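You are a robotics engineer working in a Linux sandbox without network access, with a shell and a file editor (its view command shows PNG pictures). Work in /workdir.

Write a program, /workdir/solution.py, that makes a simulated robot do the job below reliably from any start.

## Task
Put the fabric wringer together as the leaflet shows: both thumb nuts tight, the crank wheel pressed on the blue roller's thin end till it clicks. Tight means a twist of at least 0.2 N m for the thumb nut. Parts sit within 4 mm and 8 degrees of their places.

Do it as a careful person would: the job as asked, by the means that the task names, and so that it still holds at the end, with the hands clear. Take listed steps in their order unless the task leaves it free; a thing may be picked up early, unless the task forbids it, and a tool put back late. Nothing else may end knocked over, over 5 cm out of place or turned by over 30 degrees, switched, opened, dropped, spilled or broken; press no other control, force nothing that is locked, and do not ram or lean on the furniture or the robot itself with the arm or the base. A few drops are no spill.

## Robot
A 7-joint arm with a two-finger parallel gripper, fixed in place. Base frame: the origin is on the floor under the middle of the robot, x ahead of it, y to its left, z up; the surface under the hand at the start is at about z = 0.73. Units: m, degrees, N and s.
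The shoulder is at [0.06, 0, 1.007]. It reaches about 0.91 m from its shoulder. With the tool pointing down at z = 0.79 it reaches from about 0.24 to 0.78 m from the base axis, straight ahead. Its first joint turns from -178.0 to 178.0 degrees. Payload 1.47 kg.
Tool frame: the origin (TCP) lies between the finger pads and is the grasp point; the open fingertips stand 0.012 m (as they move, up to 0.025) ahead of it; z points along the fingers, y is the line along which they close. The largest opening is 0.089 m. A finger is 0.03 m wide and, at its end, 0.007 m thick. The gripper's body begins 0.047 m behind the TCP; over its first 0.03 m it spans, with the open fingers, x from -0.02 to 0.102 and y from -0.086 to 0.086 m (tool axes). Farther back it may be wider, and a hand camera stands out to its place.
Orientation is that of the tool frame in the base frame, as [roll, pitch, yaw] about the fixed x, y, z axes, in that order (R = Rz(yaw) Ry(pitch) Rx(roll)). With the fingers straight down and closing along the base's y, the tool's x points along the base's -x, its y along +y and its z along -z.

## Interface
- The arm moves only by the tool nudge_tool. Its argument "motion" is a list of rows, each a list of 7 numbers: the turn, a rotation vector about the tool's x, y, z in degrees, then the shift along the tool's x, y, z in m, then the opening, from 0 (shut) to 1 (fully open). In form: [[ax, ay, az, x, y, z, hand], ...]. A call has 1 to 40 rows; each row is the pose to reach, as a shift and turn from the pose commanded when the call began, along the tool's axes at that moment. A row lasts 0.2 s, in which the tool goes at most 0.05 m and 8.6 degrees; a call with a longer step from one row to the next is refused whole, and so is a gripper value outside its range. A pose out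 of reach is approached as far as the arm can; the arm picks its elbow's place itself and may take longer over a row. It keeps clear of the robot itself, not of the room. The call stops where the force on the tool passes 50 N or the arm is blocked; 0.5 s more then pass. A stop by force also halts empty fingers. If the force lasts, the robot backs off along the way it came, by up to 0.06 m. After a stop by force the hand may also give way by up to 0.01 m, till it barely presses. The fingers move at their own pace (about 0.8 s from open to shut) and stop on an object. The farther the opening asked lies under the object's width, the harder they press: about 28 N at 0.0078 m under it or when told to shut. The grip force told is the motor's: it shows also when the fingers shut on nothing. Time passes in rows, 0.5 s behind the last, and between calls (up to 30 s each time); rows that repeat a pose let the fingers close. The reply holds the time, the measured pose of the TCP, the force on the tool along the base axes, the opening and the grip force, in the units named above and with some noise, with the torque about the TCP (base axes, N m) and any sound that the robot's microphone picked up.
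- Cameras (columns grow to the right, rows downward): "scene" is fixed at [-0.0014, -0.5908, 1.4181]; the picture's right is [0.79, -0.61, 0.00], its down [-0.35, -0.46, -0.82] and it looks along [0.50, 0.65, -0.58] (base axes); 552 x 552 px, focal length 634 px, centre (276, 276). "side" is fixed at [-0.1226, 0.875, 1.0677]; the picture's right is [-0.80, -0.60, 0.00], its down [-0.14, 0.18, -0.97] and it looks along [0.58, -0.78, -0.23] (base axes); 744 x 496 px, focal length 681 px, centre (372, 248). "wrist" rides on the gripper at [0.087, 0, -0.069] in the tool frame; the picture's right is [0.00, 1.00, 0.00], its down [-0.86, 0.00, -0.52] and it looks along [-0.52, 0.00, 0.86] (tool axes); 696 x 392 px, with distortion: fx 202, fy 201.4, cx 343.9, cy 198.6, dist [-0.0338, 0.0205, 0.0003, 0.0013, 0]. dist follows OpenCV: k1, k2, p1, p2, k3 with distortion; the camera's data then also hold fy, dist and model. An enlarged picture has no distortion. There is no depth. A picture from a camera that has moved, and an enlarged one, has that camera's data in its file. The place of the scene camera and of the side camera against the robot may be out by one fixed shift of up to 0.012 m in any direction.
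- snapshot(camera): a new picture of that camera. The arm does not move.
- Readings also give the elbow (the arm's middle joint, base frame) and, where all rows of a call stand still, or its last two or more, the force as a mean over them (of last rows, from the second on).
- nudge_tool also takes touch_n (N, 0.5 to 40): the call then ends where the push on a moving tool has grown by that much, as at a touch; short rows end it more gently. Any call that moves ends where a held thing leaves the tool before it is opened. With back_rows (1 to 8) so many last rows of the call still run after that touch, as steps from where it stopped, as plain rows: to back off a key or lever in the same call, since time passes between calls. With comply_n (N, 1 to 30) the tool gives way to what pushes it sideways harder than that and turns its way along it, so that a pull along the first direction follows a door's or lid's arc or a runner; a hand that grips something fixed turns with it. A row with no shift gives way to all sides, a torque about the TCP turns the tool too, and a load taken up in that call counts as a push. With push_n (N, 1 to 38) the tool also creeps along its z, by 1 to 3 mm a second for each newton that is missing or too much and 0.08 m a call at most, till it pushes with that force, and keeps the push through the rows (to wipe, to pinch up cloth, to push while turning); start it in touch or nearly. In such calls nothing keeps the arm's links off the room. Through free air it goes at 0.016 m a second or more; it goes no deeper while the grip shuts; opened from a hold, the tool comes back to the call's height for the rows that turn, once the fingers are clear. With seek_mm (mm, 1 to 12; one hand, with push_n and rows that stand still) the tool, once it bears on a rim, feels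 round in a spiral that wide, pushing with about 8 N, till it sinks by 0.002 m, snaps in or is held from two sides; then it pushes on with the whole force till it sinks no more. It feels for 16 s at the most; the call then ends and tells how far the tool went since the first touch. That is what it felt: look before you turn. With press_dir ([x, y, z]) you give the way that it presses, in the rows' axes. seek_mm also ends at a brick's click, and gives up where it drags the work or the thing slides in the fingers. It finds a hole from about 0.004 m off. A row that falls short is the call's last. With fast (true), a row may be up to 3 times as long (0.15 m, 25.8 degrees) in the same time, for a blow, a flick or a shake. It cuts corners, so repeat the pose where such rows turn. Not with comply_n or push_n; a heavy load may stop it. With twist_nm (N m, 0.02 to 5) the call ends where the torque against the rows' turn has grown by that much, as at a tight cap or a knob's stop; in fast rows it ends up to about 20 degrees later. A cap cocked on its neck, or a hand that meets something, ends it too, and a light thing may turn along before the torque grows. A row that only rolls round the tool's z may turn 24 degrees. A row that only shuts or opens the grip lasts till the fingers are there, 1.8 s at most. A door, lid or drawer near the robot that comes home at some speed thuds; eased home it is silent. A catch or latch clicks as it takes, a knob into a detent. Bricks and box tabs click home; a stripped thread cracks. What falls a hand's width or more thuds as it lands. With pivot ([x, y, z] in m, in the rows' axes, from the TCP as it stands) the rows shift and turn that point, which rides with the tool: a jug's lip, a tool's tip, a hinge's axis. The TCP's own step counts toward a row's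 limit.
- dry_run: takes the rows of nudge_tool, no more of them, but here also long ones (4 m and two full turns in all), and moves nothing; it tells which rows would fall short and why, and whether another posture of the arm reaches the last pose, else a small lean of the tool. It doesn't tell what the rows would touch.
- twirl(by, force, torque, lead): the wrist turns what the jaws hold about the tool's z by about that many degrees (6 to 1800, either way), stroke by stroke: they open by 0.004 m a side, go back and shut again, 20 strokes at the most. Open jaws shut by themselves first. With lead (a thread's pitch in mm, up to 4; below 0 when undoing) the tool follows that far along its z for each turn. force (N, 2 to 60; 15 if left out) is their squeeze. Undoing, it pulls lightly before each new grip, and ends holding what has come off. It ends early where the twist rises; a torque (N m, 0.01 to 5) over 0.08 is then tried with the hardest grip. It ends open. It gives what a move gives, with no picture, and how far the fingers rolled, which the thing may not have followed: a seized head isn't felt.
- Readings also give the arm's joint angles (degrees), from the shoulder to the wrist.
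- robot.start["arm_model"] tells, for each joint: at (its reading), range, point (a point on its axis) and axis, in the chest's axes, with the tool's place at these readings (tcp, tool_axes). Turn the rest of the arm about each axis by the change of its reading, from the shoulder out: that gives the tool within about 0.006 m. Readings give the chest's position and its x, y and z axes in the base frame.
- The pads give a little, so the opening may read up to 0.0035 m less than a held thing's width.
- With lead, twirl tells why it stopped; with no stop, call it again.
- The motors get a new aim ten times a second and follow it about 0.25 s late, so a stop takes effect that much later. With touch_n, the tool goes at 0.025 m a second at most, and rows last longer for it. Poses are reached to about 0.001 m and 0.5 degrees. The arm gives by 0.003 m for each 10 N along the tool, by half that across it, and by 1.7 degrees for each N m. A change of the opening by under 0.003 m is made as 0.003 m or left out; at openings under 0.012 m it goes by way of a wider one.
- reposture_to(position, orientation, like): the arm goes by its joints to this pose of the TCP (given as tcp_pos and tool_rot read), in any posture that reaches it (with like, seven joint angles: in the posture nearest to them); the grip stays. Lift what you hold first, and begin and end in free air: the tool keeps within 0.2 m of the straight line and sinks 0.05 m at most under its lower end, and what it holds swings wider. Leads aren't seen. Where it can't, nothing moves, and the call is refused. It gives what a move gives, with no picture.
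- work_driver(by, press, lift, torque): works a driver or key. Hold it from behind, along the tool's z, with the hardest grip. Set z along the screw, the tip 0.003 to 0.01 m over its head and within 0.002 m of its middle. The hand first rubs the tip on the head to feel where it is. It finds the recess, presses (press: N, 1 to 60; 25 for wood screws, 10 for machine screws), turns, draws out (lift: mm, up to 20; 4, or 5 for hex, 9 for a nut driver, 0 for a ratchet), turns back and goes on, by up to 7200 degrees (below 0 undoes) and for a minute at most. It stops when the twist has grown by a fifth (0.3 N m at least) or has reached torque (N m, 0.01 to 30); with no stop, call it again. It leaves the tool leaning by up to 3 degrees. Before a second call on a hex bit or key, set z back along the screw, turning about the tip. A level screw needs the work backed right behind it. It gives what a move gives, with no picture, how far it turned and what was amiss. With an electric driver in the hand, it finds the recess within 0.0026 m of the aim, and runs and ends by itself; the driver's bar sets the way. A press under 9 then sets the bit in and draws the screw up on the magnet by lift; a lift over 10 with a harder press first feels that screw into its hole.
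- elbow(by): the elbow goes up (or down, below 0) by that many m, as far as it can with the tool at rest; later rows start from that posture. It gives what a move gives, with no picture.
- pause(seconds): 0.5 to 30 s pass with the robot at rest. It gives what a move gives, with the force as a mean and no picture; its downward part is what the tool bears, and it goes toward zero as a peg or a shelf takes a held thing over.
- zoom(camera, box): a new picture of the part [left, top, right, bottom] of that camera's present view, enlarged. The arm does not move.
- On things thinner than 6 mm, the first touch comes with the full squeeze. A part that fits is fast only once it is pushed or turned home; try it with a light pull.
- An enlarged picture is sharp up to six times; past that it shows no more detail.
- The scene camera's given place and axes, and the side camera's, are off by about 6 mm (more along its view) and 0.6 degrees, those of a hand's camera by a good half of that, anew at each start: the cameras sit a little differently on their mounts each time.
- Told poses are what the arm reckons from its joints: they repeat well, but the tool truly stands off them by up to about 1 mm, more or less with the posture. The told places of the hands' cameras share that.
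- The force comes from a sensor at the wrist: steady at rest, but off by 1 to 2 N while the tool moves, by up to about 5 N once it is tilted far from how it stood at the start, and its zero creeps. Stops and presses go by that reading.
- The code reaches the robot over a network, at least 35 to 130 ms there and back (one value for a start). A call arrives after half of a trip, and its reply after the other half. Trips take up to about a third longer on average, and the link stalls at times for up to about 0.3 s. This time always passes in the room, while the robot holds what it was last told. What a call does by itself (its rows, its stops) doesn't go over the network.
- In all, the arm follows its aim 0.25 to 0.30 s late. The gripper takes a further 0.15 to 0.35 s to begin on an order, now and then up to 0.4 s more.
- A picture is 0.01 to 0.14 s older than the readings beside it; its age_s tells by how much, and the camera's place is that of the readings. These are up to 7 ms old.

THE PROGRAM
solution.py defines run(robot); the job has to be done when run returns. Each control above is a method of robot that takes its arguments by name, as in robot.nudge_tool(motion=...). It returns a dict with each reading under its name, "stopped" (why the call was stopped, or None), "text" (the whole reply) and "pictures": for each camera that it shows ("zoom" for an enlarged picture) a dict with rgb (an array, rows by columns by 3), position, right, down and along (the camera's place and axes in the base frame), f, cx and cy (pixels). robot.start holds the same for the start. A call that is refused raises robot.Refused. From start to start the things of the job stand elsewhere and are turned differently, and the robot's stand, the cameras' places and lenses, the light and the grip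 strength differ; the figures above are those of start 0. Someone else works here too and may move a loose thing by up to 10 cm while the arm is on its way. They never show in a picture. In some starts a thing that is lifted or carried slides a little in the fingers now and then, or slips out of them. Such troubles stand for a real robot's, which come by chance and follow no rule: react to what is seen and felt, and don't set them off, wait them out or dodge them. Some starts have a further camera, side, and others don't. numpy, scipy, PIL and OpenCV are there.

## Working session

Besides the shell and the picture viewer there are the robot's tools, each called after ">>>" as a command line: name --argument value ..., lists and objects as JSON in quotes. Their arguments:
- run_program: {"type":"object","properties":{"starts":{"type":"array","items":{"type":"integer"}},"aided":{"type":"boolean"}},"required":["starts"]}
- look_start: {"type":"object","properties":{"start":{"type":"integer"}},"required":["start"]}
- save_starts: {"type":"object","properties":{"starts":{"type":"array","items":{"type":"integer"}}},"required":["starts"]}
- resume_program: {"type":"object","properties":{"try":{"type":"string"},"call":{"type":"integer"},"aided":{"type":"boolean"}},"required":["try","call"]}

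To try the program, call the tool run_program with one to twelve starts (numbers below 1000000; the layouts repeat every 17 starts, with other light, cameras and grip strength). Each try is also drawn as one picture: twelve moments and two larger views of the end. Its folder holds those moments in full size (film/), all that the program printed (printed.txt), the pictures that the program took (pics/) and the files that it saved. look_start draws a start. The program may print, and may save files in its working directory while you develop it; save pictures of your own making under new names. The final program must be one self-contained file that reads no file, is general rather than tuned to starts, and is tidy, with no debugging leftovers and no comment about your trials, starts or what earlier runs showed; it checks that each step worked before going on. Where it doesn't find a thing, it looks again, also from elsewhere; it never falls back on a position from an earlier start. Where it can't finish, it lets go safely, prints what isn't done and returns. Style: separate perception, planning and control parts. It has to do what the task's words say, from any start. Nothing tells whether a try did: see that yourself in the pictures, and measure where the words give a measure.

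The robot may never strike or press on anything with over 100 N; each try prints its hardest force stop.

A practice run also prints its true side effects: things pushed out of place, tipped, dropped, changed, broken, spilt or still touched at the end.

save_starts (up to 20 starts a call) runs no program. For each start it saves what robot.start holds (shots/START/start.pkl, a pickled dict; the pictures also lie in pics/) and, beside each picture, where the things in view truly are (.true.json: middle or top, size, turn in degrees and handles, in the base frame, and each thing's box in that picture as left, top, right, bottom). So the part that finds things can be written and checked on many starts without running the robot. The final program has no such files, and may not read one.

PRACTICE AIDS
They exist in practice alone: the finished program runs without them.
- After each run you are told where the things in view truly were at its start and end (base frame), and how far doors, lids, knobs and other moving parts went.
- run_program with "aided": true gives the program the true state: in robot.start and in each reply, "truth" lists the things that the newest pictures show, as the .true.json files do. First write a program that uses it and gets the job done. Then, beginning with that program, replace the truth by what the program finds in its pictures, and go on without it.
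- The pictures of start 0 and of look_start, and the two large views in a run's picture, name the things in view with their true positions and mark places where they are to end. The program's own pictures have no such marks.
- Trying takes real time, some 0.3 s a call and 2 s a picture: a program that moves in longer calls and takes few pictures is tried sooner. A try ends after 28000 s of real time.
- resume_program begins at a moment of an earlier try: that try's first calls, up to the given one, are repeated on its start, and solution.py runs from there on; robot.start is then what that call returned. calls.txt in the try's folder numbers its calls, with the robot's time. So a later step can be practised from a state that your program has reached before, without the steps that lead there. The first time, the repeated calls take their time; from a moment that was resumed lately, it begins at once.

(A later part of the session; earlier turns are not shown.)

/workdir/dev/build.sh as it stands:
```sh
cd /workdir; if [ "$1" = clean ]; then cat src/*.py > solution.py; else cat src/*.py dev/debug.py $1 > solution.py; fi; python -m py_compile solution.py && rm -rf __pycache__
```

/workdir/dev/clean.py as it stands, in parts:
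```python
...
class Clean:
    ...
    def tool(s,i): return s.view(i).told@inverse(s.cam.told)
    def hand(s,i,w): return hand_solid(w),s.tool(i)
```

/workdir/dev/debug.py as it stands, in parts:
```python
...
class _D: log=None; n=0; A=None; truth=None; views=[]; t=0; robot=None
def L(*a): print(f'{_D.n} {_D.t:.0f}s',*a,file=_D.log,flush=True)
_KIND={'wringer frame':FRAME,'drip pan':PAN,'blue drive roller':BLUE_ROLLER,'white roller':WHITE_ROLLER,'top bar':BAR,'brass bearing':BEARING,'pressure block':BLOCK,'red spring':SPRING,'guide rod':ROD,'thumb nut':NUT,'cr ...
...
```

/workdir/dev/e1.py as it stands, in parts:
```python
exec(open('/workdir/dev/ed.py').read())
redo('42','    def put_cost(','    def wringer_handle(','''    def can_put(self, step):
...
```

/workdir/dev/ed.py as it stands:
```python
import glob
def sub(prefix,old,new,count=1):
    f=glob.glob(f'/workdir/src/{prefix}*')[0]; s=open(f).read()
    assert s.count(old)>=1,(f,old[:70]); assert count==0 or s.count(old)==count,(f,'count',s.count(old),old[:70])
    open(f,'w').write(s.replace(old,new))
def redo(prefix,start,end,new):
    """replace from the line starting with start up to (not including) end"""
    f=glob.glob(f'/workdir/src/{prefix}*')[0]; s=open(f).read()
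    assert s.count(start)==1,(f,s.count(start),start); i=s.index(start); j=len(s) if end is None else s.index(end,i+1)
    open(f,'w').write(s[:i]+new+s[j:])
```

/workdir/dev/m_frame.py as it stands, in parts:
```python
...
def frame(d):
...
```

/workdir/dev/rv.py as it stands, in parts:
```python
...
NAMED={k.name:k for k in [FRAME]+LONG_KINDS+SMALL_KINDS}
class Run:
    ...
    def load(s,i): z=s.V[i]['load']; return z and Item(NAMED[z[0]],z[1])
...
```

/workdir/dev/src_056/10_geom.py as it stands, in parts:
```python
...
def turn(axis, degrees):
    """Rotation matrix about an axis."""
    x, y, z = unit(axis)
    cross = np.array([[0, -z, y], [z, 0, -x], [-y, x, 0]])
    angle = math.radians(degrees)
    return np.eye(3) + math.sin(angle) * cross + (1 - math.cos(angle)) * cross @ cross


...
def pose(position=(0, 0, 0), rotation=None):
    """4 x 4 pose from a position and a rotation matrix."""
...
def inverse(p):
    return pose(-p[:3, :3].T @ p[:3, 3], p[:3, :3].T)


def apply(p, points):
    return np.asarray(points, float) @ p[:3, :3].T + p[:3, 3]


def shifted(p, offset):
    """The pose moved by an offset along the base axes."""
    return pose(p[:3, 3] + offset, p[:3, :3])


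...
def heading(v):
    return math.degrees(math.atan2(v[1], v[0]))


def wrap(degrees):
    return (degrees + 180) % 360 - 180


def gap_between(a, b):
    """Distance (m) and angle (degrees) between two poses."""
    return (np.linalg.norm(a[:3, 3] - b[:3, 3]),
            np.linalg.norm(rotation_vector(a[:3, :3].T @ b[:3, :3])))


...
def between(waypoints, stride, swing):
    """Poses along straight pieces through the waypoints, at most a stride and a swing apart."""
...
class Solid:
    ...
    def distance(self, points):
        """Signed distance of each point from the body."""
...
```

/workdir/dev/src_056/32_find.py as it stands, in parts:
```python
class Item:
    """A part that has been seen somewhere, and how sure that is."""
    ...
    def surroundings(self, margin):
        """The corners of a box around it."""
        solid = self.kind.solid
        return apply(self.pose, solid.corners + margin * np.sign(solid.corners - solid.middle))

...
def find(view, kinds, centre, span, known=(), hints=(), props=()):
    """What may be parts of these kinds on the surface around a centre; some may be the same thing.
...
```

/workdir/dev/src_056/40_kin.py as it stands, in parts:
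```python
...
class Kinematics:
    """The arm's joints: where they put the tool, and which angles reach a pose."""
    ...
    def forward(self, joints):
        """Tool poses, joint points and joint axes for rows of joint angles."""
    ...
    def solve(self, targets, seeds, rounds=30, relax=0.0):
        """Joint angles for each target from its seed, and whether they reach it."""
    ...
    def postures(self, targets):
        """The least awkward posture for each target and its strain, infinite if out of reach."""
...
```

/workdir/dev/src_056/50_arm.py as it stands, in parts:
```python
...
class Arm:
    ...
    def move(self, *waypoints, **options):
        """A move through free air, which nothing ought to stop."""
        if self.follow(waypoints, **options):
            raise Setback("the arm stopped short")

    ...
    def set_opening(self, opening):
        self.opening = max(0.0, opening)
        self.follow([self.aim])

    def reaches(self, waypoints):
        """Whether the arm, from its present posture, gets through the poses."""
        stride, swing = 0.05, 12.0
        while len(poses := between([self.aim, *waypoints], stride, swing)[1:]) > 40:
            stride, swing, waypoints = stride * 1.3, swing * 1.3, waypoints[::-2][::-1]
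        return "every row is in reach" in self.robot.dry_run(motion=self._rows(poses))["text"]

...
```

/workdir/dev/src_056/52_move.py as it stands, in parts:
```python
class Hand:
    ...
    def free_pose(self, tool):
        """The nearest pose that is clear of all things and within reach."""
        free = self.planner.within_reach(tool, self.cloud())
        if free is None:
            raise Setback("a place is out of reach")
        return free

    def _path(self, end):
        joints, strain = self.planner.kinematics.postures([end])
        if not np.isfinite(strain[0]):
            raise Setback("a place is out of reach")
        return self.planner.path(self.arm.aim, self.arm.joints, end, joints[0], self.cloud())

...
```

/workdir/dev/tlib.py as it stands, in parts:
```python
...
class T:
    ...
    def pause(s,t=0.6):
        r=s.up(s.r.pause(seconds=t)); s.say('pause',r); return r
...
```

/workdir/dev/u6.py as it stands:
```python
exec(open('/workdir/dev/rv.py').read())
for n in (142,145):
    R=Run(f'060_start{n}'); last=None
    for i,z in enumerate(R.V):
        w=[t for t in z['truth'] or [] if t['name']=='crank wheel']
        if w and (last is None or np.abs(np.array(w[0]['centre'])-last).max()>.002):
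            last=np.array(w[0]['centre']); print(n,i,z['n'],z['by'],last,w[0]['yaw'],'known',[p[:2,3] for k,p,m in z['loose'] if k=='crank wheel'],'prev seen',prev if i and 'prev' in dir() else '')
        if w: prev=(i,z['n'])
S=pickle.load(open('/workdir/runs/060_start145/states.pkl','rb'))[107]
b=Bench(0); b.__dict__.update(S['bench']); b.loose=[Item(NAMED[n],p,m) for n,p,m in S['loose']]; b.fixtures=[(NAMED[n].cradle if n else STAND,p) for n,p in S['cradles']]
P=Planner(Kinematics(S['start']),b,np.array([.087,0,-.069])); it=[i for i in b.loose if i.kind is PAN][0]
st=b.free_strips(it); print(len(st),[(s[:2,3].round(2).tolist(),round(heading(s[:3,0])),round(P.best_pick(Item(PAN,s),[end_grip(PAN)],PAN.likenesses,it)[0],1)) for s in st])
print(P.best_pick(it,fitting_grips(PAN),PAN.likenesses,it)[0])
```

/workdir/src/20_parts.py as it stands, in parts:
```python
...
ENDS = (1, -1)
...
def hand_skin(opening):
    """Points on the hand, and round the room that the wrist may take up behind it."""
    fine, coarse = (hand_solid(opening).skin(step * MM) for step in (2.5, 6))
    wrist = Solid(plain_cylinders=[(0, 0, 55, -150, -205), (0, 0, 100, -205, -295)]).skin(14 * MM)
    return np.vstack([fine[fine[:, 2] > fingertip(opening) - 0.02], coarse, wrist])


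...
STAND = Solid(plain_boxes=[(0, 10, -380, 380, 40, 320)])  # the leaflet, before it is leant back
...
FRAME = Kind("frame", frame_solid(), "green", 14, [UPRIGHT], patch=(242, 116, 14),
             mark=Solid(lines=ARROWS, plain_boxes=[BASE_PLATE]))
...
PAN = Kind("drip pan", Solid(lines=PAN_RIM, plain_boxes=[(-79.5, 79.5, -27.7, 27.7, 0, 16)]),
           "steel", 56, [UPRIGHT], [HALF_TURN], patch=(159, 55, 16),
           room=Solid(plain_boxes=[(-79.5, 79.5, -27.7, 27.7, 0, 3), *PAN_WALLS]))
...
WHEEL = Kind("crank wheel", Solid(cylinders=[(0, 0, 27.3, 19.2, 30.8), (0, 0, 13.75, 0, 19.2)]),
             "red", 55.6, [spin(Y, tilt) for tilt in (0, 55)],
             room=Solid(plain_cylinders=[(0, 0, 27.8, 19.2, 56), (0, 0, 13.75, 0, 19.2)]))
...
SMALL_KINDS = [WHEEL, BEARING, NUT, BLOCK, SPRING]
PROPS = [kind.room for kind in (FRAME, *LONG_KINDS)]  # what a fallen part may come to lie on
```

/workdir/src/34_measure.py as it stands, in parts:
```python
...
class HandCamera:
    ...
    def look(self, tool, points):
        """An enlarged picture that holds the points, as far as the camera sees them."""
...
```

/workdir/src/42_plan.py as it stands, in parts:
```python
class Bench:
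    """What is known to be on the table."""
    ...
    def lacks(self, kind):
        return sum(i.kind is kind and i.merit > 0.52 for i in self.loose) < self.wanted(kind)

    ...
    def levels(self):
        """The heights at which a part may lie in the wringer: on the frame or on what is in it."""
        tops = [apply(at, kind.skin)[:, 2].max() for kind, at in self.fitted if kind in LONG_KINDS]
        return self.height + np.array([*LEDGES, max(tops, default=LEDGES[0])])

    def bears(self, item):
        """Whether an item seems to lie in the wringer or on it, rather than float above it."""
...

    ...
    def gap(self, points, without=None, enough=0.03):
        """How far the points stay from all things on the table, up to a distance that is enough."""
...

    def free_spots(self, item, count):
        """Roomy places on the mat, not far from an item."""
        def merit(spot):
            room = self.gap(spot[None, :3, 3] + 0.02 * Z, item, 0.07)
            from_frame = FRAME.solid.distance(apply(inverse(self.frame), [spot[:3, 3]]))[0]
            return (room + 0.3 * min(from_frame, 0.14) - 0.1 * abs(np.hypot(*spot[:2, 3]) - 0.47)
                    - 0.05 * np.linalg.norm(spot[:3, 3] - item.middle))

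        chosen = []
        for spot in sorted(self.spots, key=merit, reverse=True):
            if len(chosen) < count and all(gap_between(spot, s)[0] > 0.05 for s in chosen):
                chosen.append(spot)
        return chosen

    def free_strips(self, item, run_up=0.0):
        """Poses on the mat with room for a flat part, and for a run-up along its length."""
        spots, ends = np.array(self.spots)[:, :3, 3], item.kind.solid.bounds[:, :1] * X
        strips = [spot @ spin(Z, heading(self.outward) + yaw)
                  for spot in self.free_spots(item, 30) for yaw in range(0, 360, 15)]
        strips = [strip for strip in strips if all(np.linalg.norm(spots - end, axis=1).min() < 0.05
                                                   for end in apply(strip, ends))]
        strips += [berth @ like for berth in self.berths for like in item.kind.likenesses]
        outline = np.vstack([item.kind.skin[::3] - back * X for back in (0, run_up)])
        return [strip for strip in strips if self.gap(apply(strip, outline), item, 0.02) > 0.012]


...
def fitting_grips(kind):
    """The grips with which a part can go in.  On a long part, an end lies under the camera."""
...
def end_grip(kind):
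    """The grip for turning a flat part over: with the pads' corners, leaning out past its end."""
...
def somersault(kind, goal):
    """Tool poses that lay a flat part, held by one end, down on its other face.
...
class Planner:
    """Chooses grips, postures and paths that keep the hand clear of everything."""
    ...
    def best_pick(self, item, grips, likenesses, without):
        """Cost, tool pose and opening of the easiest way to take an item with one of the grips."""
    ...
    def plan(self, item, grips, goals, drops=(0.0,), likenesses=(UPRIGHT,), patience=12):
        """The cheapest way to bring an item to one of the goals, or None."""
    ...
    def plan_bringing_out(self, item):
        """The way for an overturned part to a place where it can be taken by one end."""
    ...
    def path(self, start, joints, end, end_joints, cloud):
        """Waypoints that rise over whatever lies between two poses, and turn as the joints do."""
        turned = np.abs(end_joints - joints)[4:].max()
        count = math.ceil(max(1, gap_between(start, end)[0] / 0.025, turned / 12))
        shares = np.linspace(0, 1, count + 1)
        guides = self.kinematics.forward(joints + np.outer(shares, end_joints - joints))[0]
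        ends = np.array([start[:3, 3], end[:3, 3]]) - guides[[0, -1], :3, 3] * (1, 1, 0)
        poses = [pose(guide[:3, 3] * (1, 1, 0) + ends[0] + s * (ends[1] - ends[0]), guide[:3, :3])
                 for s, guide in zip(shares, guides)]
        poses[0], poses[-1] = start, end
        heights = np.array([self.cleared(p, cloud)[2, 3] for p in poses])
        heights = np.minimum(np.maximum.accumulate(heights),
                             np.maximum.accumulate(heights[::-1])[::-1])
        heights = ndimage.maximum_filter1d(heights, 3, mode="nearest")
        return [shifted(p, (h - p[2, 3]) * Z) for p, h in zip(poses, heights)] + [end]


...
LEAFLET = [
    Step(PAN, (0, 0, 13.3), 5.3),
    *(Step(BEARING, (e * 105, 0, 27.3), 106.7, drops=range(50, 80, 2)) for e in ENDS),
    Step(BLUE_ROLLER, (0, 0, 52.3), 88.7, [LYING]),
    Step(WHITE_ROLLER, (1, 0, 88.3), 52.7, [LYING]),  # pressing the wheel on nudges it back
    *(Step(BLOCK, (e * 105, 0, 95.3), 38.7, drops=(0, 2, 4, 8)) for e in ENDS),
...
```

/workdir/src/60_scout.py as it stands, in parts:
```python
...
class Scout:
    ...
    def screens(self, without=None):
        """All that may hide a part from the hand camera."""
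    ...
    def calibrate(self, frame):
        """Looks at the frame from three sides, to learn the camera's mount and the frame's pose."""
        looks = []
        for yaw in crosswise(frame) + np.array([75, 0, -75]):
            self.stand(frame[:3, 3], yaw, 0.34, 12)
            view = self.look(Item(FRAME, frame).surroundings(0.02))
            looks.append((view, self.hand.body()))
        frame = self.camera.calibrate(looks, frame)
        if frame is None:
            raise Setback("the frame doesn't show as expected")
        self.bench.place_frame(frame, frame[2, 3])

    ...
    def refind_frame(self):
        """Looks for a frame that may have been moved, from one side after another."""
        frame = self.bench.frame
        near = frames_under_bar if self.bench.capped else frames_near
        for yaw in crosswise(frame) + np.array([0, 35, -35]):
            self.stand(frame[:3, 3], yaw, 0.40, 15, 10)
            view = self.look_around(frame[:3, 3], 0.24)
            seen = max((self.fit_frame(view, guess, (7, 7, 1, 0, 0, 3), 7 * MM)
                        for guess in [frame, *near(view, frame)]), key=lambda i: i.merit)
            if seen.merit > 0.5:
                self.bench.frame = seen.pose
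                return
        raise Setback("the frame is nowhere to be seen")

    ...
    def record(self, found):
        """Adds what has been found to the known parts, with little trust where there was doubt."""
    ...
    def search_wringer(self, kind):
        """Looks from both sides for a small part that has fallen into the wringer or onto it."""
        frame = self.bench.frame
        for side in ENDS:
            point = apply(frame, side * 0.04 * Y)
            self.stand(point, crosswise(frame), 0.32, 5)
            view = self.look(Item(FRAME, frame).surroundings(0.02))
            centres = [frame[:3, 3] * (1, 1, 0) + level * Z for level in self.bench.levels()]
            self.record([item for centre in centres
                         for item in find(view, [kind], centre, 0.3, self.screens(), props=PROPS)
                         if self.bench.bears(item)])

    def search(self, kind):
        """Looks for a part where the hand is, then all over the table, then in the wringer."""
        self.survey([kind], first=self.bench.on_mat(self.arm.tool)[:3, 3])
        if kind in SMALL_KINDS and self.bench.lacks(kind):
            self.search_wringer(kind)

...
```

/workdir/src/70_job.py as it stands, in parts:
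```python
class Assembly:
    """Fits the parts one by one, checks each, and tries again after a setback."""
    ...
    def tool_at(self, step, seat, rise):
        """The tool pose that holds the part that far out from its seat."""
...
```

```bash
cd /workdir && sed -i "s/S=pickle.load(open('\/workdir\/runs\/060_start145\/states.pkl','rb'))\[107\]/S=pickle.loads(pickle.load(open('\/workdir\/runs\/060_start145\/states.pkl','rb'))[107])/" dev/u6.py && OMP_NUM_THREADS=1 python3 dev/u6.py | tail -2; awk '$1>=139 && $1<=167' runs/060_start142/log.txt | cut -c1-200; sed -n '145,164p' runs/060_start142/calls.txt | tr '\n' ';'; ls runs/060_start142/film; python3 - <<'E'
import cv2,glob,numpy as np
fs=sorted(glob.glob('/workdir/runs/060_start142/pics/*_zoom.png'),key=lambda f:int(f.split('/')[-1].split('_')[0]))
ims=[cv2.resize(cv2.imread(fs[i]),(560,315)) for i in (29,30,31,32)]
cv2.imwrite('/tmp/m.png',np.vstack([np.hstack(ims[:2]),np.hstack(ims[2:])]))
E
```

```text
145 0 2 look_around [ 0.57 -0.02  0.77] -44.0 known [] prev seen 
145 8 31 confirm [0.52 0.   0.77] -45.0 known [array([ 0.57, -0.02])] prev seen (7, 28)
139 238s   locate ('drip pan', 0.77)
139 238s  confirm drip pan pic28 [-1.2  1.2  0. ][-0. -0. -0.] up 1.0 z 0.0 true[-0.1  0.4 -0.3] tilt180
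145 255s   locate ('drip pan', 0.82)
145 255s  confirm drip pan pic30 [-0.2  0.5  0. ][-0.   0.   0.1] up 1.0 z 0.0 true[ 0.1  1.  -0.3] tilt180
145 255s  pick drip pan cost 4.6 tilt 50 50 drop 0 open 72 [  22.  -48.  -95.  156. -143.   26.   94.]
149 266s   feel False from [-0.3  0.1  0.1] at [ 194.3 -204.1   27.1] off [-0.2  0.2  0. ] F [-0.2  0.1  0.2] T [-1.  2.  1.] w 0.0724
151 268s   load pic31 0.81 [-1.3  0.6 -0. ][-0.   0.1  0.2] true[ 0.5 -1.2 -0.1] tilt180 hold 0.81
161 293s   >> turned [ 452.1 -385.3  739.3] [(array([ 461., -385.,  747.]), 0.0, 0)]
167 303s   locate ('drip pan', 0.89)
167 303s  confirm drip pan pic33 [ 8.6 -1.6  0. ][ 0.   0.  -0.4] up 1.0 z 0.0 true[ 0.2  1.8 -0.3] tilt0
145 255.2 s nudge_tool;146 255.3 s zoom;147 259.5 s dry_run;148 263.0 s nudge_tool;149 264.0 s nudge_tool;150 265.8 s nudge_tool;151 267.8 s nudge_tool;152 267.8 s zoom;153 269.3 s nudge_tool;154 271.2 s dry_run;155 279.9 s nudge_tool;156 280.7 s nudge_tool;157 280.7 s dry_run;158 281.7 s nudge_tool;159 289.5 s nudge_tool;160 290.7 s nudge_tool;161 291.9 s nudge_tool;162 292.8 s nudge_tool;163 292.9 s snapshot;164 293.3 s dry_run;00_0s.png
01_20s.png
02_47s.png
03_66s.png
04_88s.png
05_105s.png
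06_138s.png
07_168s.png
08_216s.png
09_260s.png
10_330s.png
11_367s.pngTraceback (most recent call last):
  File "/workdir/dev/u6.py", line 11, in <module>
    P=Planner(Kinematics(S['start']),b,np.array([.087,0,-.069])); it=[i for i in b.loose if i.kind is PAN][0]
                                                                     ~~~~~~~~~~~~~~~~~~~~~~~~~~~~~~~~~~~~~^^^
IndexError: list index out of range
```

View /workdir/runs/060_start142/film.png

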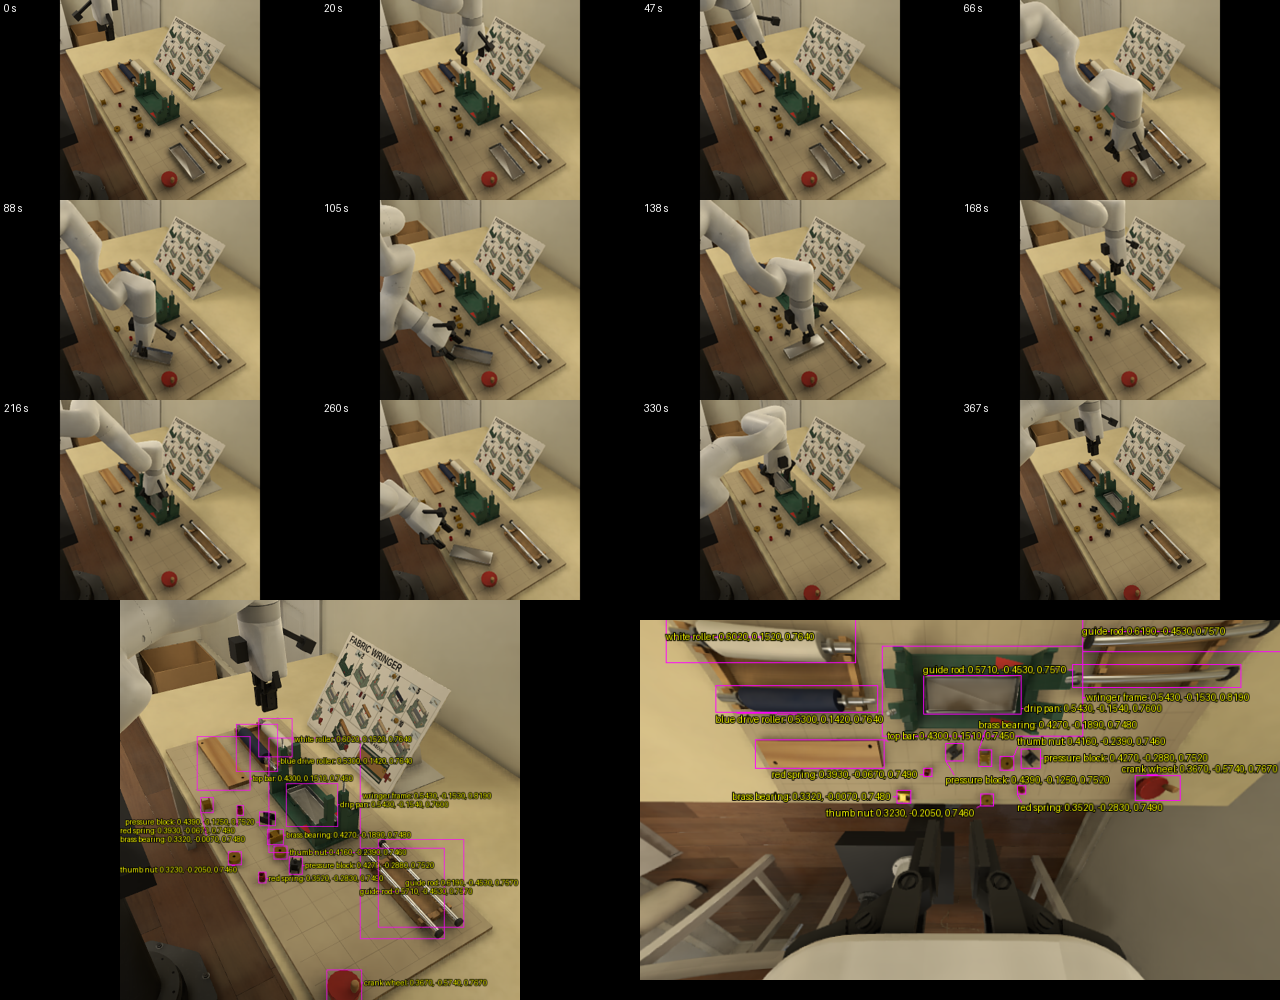

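```bash
cd /workdir && cat > dev/u7.py <<'E'
exec(open('/workdir/dev/rv.py').read())
def planner(run,call,pic):
    R=Run(run); SS=pickle.load(open(R.d+'/states.pkl','rb')); S=pickle.loads(SS[call]); z=R.V[pic]
    b=Bench(0); b.__dict__.update(S['bench']); b.loose=[Item(NAMED[n],p,m) for n,p,m in z['loose']]; b.fixtures=[(NAMED[n].cradle if n else STAND,p) for n,p in S['cradles']]
    b.fitted=[(NAMED[n],p) for n,p in z['fitted']]
    return R,z,Planner(Kinematics(S['start']),b,np.array([.087,0,-.069]))
if __name__=='__main__':
    R,z,P=planner('060_start142',104,31); K=P.kinematics
    start=shifted(z['tool'],.02*Z); j,ok=K.solve(start[None],[[22,-48,-95,156,-143,26,94]]); j=j[0]; print(j,ok)
    goal=pose((.4521,-.3853,.7393),turn(Z,180)); load=R.load(31)
    cloud=np.vstack([hand_skin(.056),apply(load.pose,PAN.skin)]); W=[i for i in P.bench.loose if i.kind is WHEEL][0]
    for yaw in (0,180):
        end=somersault(PAN,pose(goal[:3,3],turn(Z,yaw)))[0]; je,s=K.postures([end]); print(yaw,je,s)
        path=P.path(start,j,end,je[0],cloud); jj=j; out=[]
        for p in between(path,.03,8):
            jj=K.solve(p[None],[jj])[0][0]; pts=K.forward(jj)[1][0]
            out.append((round(WHEEL.room.distance(apply(inverse(W.pose)@p,cloud)).min()*1e3),round(p[2,3]*1e3),round(pts[3][2]*1e3),round(pts[5][2]*1e3)))
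        print(out)
    R,z,P=planner('060_start145',107,20); b=P.bench; it=[i for i in b.loose if i.kind is PAN][0]
    st=b.free_strips(it); print(len(st),[(s[:2,3].round(2).tolist(),round(heading(s[:3,0])),round(P.best_pick(Item(PAN,s),[end_grip(PAN)],PAN.likenesses,it)[0],1)) for s in st])
    print(P.best_pick(it,fitting_grips(PAN),PAN.likenesses,it)[0],P.plan_bringing_out(it))
E
OMP_NUM_THREADS=1 python3 dev/u7.py
```

```text
[  35.34  -57.25 -107.64  149.28 -156.88   33.26   98.21] [ True]
0 [[-30.81  63.31  -4.    47.77 -31.33 121.06 -37.5 ]] [0.49]
[(40, 794, 1158, 960), (9, 795, 1164, 963), (-18, 796, 1168, 965), (-18, 797, 1171, 966), (-18, 798, 1173, 966), (-6, 800, 1174, 965), (20, 801, 1173, 962), (50, 805, 1177, 963), (71, 809, 1179, 961), (77, 814, 1178, 958), (85, 818, 1176, 953), (97, 828, 1179, 953), (109, 838, 1179, 951), (110, 849, 1178, 948), (93, 859, 1176, 944), (75, 870, 1171, 937), (60, 874, 1164, 932), (46, 878, 1155, 925), (41, 880, 1145, 923), (44, 881, 1135, 921), (61, 904, 1142, 945), (75, 926, 1149, 967), (85, 948, 1154, 990), (82, 948, 1146, 999), (81, 948, 1136, 1007), (85, 948, 1131, 1017), (90, 948, 1126, 1026), (98, 948, 1119, 1034), (95, 946, 1115, 1044), (78, 944, 1109, 1053), (58, 942, 1102, 1061), (33, 928, 1093, 1061), (24, 915, 1083, 1059), (18, 901, 1071, 1054), (26, 901, 1070, 1062), (44, 901, 1067, 1069), (67, 901, 1063, 1074), (90, 901, 1059, 1077), (87, 873, 1047, 1050)]
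180 [[-56.85  19.81   3.72 123.2  100.46  45.2   41.78]] [0.86]
[(46, 844, 1197, 1009), (26, 847, 1204, 1015), (24, 850, 1212, 1021), (23, 853, 1218, 1027), (24, 855, 1224, 1032), (21, 855, 1232, 1038), (45, 855, 1237, 1043), (70, 855, 1242, 1048), (88, 855, 1245, 1053), (98, 855, 1246, 1058), (103, 855, 1245, 1063), (102, 858, 1243, 1070), (98, 868, 1241, 1083), (89, 877, 1237, 1095), (76, 886, 1232, 1105), (61, 893, 1227, 1112), (45, 900, 1220, 1116), (37, 905, 1211, 1114), (36, 906, 1207, 1110), (39, 907, 1201, 1106), (46, 908, 1196, 1099), (56, 908, 1190, 1092), (67, 908, 1183, 1083), (81, 908, 1176, 1074), (95, 908, 1169, 1063), (109, 908, 1162, 1052), (123, 913, 1156, 1046), (127, 919, 1151, 1039), (122, 919, 1144, 1026), (118, 919, 1138, 1013), (115, 919, 1132, 1000), (114, 919, 1126, 988), (102, 896, 1116, 966), (94, 873, 1104, 944)]
2 [([0.61, 0.08], 136, inf), ([0.61, 0.08], -44, inf)]
0.530103226998988 None
```

```bash
cd /workdir && python3 - <<'E'
exec(open('dev/ed.py').read())
sub('42','''        poses[0], poses[-1] = start, end
''','''        poses = between([start, *poses[1:-1], end], 0.05, 10)
''')
sub('42','''    def free_spots(self, item, count):
        """Roomy places on the mat, not far from an item."""''','''    def free_spots(self, item, count, apart=0.05):
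        """Roomy places on the mat, not far from an item."""''')
sub('42','all(gap_between(spot, s)[0] > 0.05 for s in chosen)','all(np.linalg.norm(spot - s) > apart for s in chosen)')
sub('42','for spot in self.free_spots(item, 30) for','for spot in self.free_spots(item, 70, 0.02) for')
sub('60','''        if kind in SMALL_KINDS and self.bench.lacks(kind):
''','''        if self.bench.lacks(kind):
''')
sub('60','''"""Looks from both sides for a small part that has fallen into the wringer or onto it."""''','''"""Looks from both sides for a part that has fallen into the wringer or onto it."""''')
redo('60','''            view = self.look(Item(FRAME, frame).surroundings(0.02))
            centres''','''    def search(self''','''            view = self.look(Item(FRAME, frame).surroundings(span / 2 - 0.13))
            centres = [frame[:3, 3] * (1, 1, 0) + level * Z for level in self.bench.levels()]
            self.record([item for centre in centres
                         for item in find(view, [kind], centre, span, self.screens(), props=PROPS)
                         if self.bench.bears(item)])

''')
sub('60','''        frame = self.bench.frame
        for side in ENDS:
            point''','''        frame, span = self.bench.frame, 0.3 if kind in SMALL_KINDS else 0.45
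        for side in ENDS:
            point''')
E
OMP_NUM_THREADS=1 python3 dev/u7.py | cut -c1-330; OMP_NUM_THREADS=1 python3 dev/u3.py | cut -c1-220 | awk -F'|' '{print $1,$2}' | cut -c1-110
cat > dev/x_6.py <<'E'
def _true_of(name):
    t=_D.A.arm.robot.r.snapshot(camera='scene')['truth']; t=t if isinstance(t,list) else t['things']
    F=_D.A.bench.frame
    return [(apply(inverse(F),x['centre'])*1e3,round(wrap(x['yaw']-heading(F[:3,0]))),x['tilt']) for x in t if _KIND.get(x['name']) is name]
_aim=Assembly.aim_at; _D.dropped=set()
def _a(s,st,seat):
    i=LEAFLET.index(st)
    if i in DROPS and i not in _D.dropped and s.attempt==1:
        _D.dropped.add(i); rng=np.random.default_rng(int(abs(s.arm.tool[0,3])*1e6)+i)
        near=s.tool_at(st,seat,max(st.entry,s.plan.drop)+0.012); path=s.hand._path(s.hand.free_pose(near))
        if s.arm.reaches(path):
            fine=between(path,.01,4); inside=[k for k,p in enumerate(fine) if s.bench.gap(apply(p@s.hand.load.pose,st.kind.skin)*(1,1,0)+(s.bench.height+.01)*Z,None,.01)<0.001 and FRAME.solid.distance(apply(inverse(s.bench.frame),apply(p@s.hand.load.pose,st.kind.skin)*(1,1,0)+(s.bench.height+.005)*Z)).min()<0]
            k=rng.choice(inside); s.hand.move(*fine[:k+1]); s.arm.set_opening(s.arm.width+.012); s.arm.robot.pause(seconds=2)
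            L('DROPPED',st.kind.name,k,len(fine),_true_of(st.kind)); raise Dropped
    _aim(s,st,seat)
Assembly.aim_at=_a
DROPS=(0,3,4,9,12,13)
_fit2=Assembly.fit
def _f(s,st):
    if st.kind is not WHEEL: _fit2(s,st)
Assembly.fit=_f
E
bash dev/build.sh dev/x_6.py
```

```text
[  35.34  -57.25 -107.64  149.28 -156.88   33.26   98.21] [ True]
0 [[-30.81  63.31  -4.    47.77 -31.33 121.06 -37.5 ]] [0.49]
[(44, 839, 1193, 1004), (28, 841, 1197, 1007), (26, 843, 1201, 1009), (25, 843, 1203, 1010), (23, 843, 1204, 1010), (21, 843, 1205, 1009), (21, 843, 1205, 1008), (22, 843, 1205, 1006), (33, 843, 1203, 1003), (51, 843, 1204, 1001), (70, 843, 1204, 998), (81, 843, 1203, 994), (82, 843, 1202, 989), (83, 843, 1199, 984), (88, 843, 1
180 [[-56.85  19.81   3.72 123.2  100.46  45.2   41.78]] [0.86]
[(46, 844, 1197, 1009), (26, 847, 1204, 1015), (24, 850, 1212, 1021), (23, 853, 1218, 1027), (24, 855, 1224, 1032), (21, 855, 1232, 1038), (45, 855, 1237, 1043), (70, 855, 1242, 1048), (88, 855, 1245, 1053), (98, 855, 1246, 1058), (103, 855, 1245, 1063), (102, 858, 1243, 1070), (98, 868, 1241, 1083), (89, 877, 1237, 1095), (76, 
6 [([0.55, 0.11], 106, inf), ([0.55, 0.11], 121, inf), ([0.55, 0.11], -74, inf), ([0.55, 0.11], -59, inf), ([0.61, 0.08], 136, inf), ([0.61, 0.08], -44, inf)]
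0.530103226998988 None
0   drip pan: strips 16 pickable 1 home-pick 3.9 lay (array([ 0.44, -0.23]), -90) 3.2s 2.3s 
1   drip pan: strips 52 pickable 1 home-pick inf lay (array([0.48, 0.23]), 45) 4.1s 3.7s 
2   drip pan: strips 140 pickable 1 home-pick 3.9 lay (array([ 0.47, -0.12]), -46) 5.2s 5.9s 
3   drip pan: strips 36 pickable 1 home-pick inf lay (array([0.52, 0.24]), -15) 3.7s 3.1s 
4   drip pan: strips 80 pickable 1 home-pick inf lay (array([0.67, 0.15]), 134) 4.1s 5.0s 
5   drip pan: strips 102 pickable 1 home-pick inf lay (array([ 0.35, -0.24]), -15) 4.4s 6.1s 
6   drip pan: strips 62 pickable 1 home-pick inf lay (array([ 0.42, -0.36]), 1) 3.4s 3.7s 
7   drip pan: strips 84 pickable 1 home-pick 4.0 lay (array([ 0.16, -0.35]), -61) 4.0s 4.5s 
8   drip pan: strips 44 pickable 1 home-pick inf lay (array([0.49, 0.19]), 0) 3.5s 3.0s 
9   drip pan: strips 8 pickable 1 home-pick inf lay (array([0.62, 0.08]), -44) 2.9s 1.9s 
10   drip pan: strips 92 pickable 1 home-pick inf lay (array([0.49, 0.19]), 105) 4.0s 5.0s 
11   drip pan: strips 122 pickable 1 home-pick inf lay (array([ 0.49, -0.14]), -90) 5.1s 6.3s 
12   drip pan: strips 18 pickable 1 home-pick inf lay (array([0.5 , 0.14]), 15) 2.9s 1.9s 
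13   drip pan: strips 60 pickable 1 home-pick inf lay (array([0.5 , 0.15]), 29) 3.7s 3.4s 
14   drip pan: strips 110 pickable 1 home-pick inf lay (array([0.5 , 0.22]), -29) 4.1s 5.6s 
15   drip pan: strips 26 pickable 1 home-pick inf lay (array([0.46, 0.26]), 45) 3.3s 2.6s 
16   drip pan: strips 134 pickable 1 home-pick inf lay (array([0.54, 0.04]), -61) 4.1s 7.2s 
```

```bash
cd /workdir && ls && ls runs | tail -20 && md5sum solution.py dev/solution_056.py && cat dev/x_6.py && wc -l src/*
```

```text
dev
pics
runs
shots
solution.py
src
start0
055_start114
056_start120
056_start123
056_start124
056_start127
056_start128
056_start130
056_start131
056_start132
056_start134
056_start138
058_start120
059_start139
059_start140
059_start142
059_start145
060_start140
060_start141
060_start142
060_start145
3cbaffa2507964d5069ecf17f8959e53  solution.py
d91fe6aa3deb365786a57d675657ae55  dev/solution_056.py
def _true_of(name):
    t=_D.A.arm.robot.r.snapshot(camera='scene')['truth']; t=t if isinstance(t,list) else t['things']
    F=_D.A.bench.frame
    return [(apply(inverse(F),x['centre'])*1e3,round(wrap(x['yaw']-heading(F[:3,0]))),x['tilt']) for x in t if _KIND.get(x['name']) is name]
_aim=Assembly.aim_at; _D.dropped=set()
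def _a(s,st,seat):
    i=LEAFLET.index(st)
    if i in DROPS and i not in _D.dropped and s.attempt==1:
        _D.dropped.add(i); rng=np.random.default_rng(int(abs(s.arm.tool[0,3])*1e6)+i)
        near=s.tool_at(st,seat,max(st.entry,s.plan.drop)+0.012); path=s.hand._path(s.hand.free_pose(near))
        if s.arm.reaches(path):
            fine=between(path,.01,4); inside=[k for k,p in enumerate(fine) if s.bench.gap(apply(p@s.hand.load.pose,st.kind.skin)*(1,1,0)+(s.bench.height+.01)*Z,None,.01)<0.001 and FRAME.solid.distance(apply(inverse(s.bench.frame),apply(p@s.hand.load.pose,st.kind.skin)*(1,1,0)+(s.bench.height+.005)*Z)).min()<0]
            k=rng.choice(inside); s.hand.move(*fine[:k+1]); s.arm.set_opening(s.arm.width+.012); s.arm.robot.pause(seconds=2)
            L('DROPPED',st.kind.name,k,len(fine),_true_of(st.kind)); raise Dropped
    _aim(s,st,seat)
Assembly.aim_at=_a
DROPS=(0,3,4,9,12,13)
_fit2=Assembly.fit
def _f(s,st):
    if st.kind is not WHEEL: _fit2(s,st)
Assembly.fit=_f
    20 src/00_head.py
   229 src/10_geom.py
   161 src/20_parts.py
   243 src/30_view.py
   203 src/32_find.py
   230 src/34_measure.py
    85 src/40_kin.py
   614 src/42_plan.py
   161 src/50_arm.py
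   148 src/52_move.py
   287 src/60_scout.py
   424 src/70_job.py
  2805 total
```

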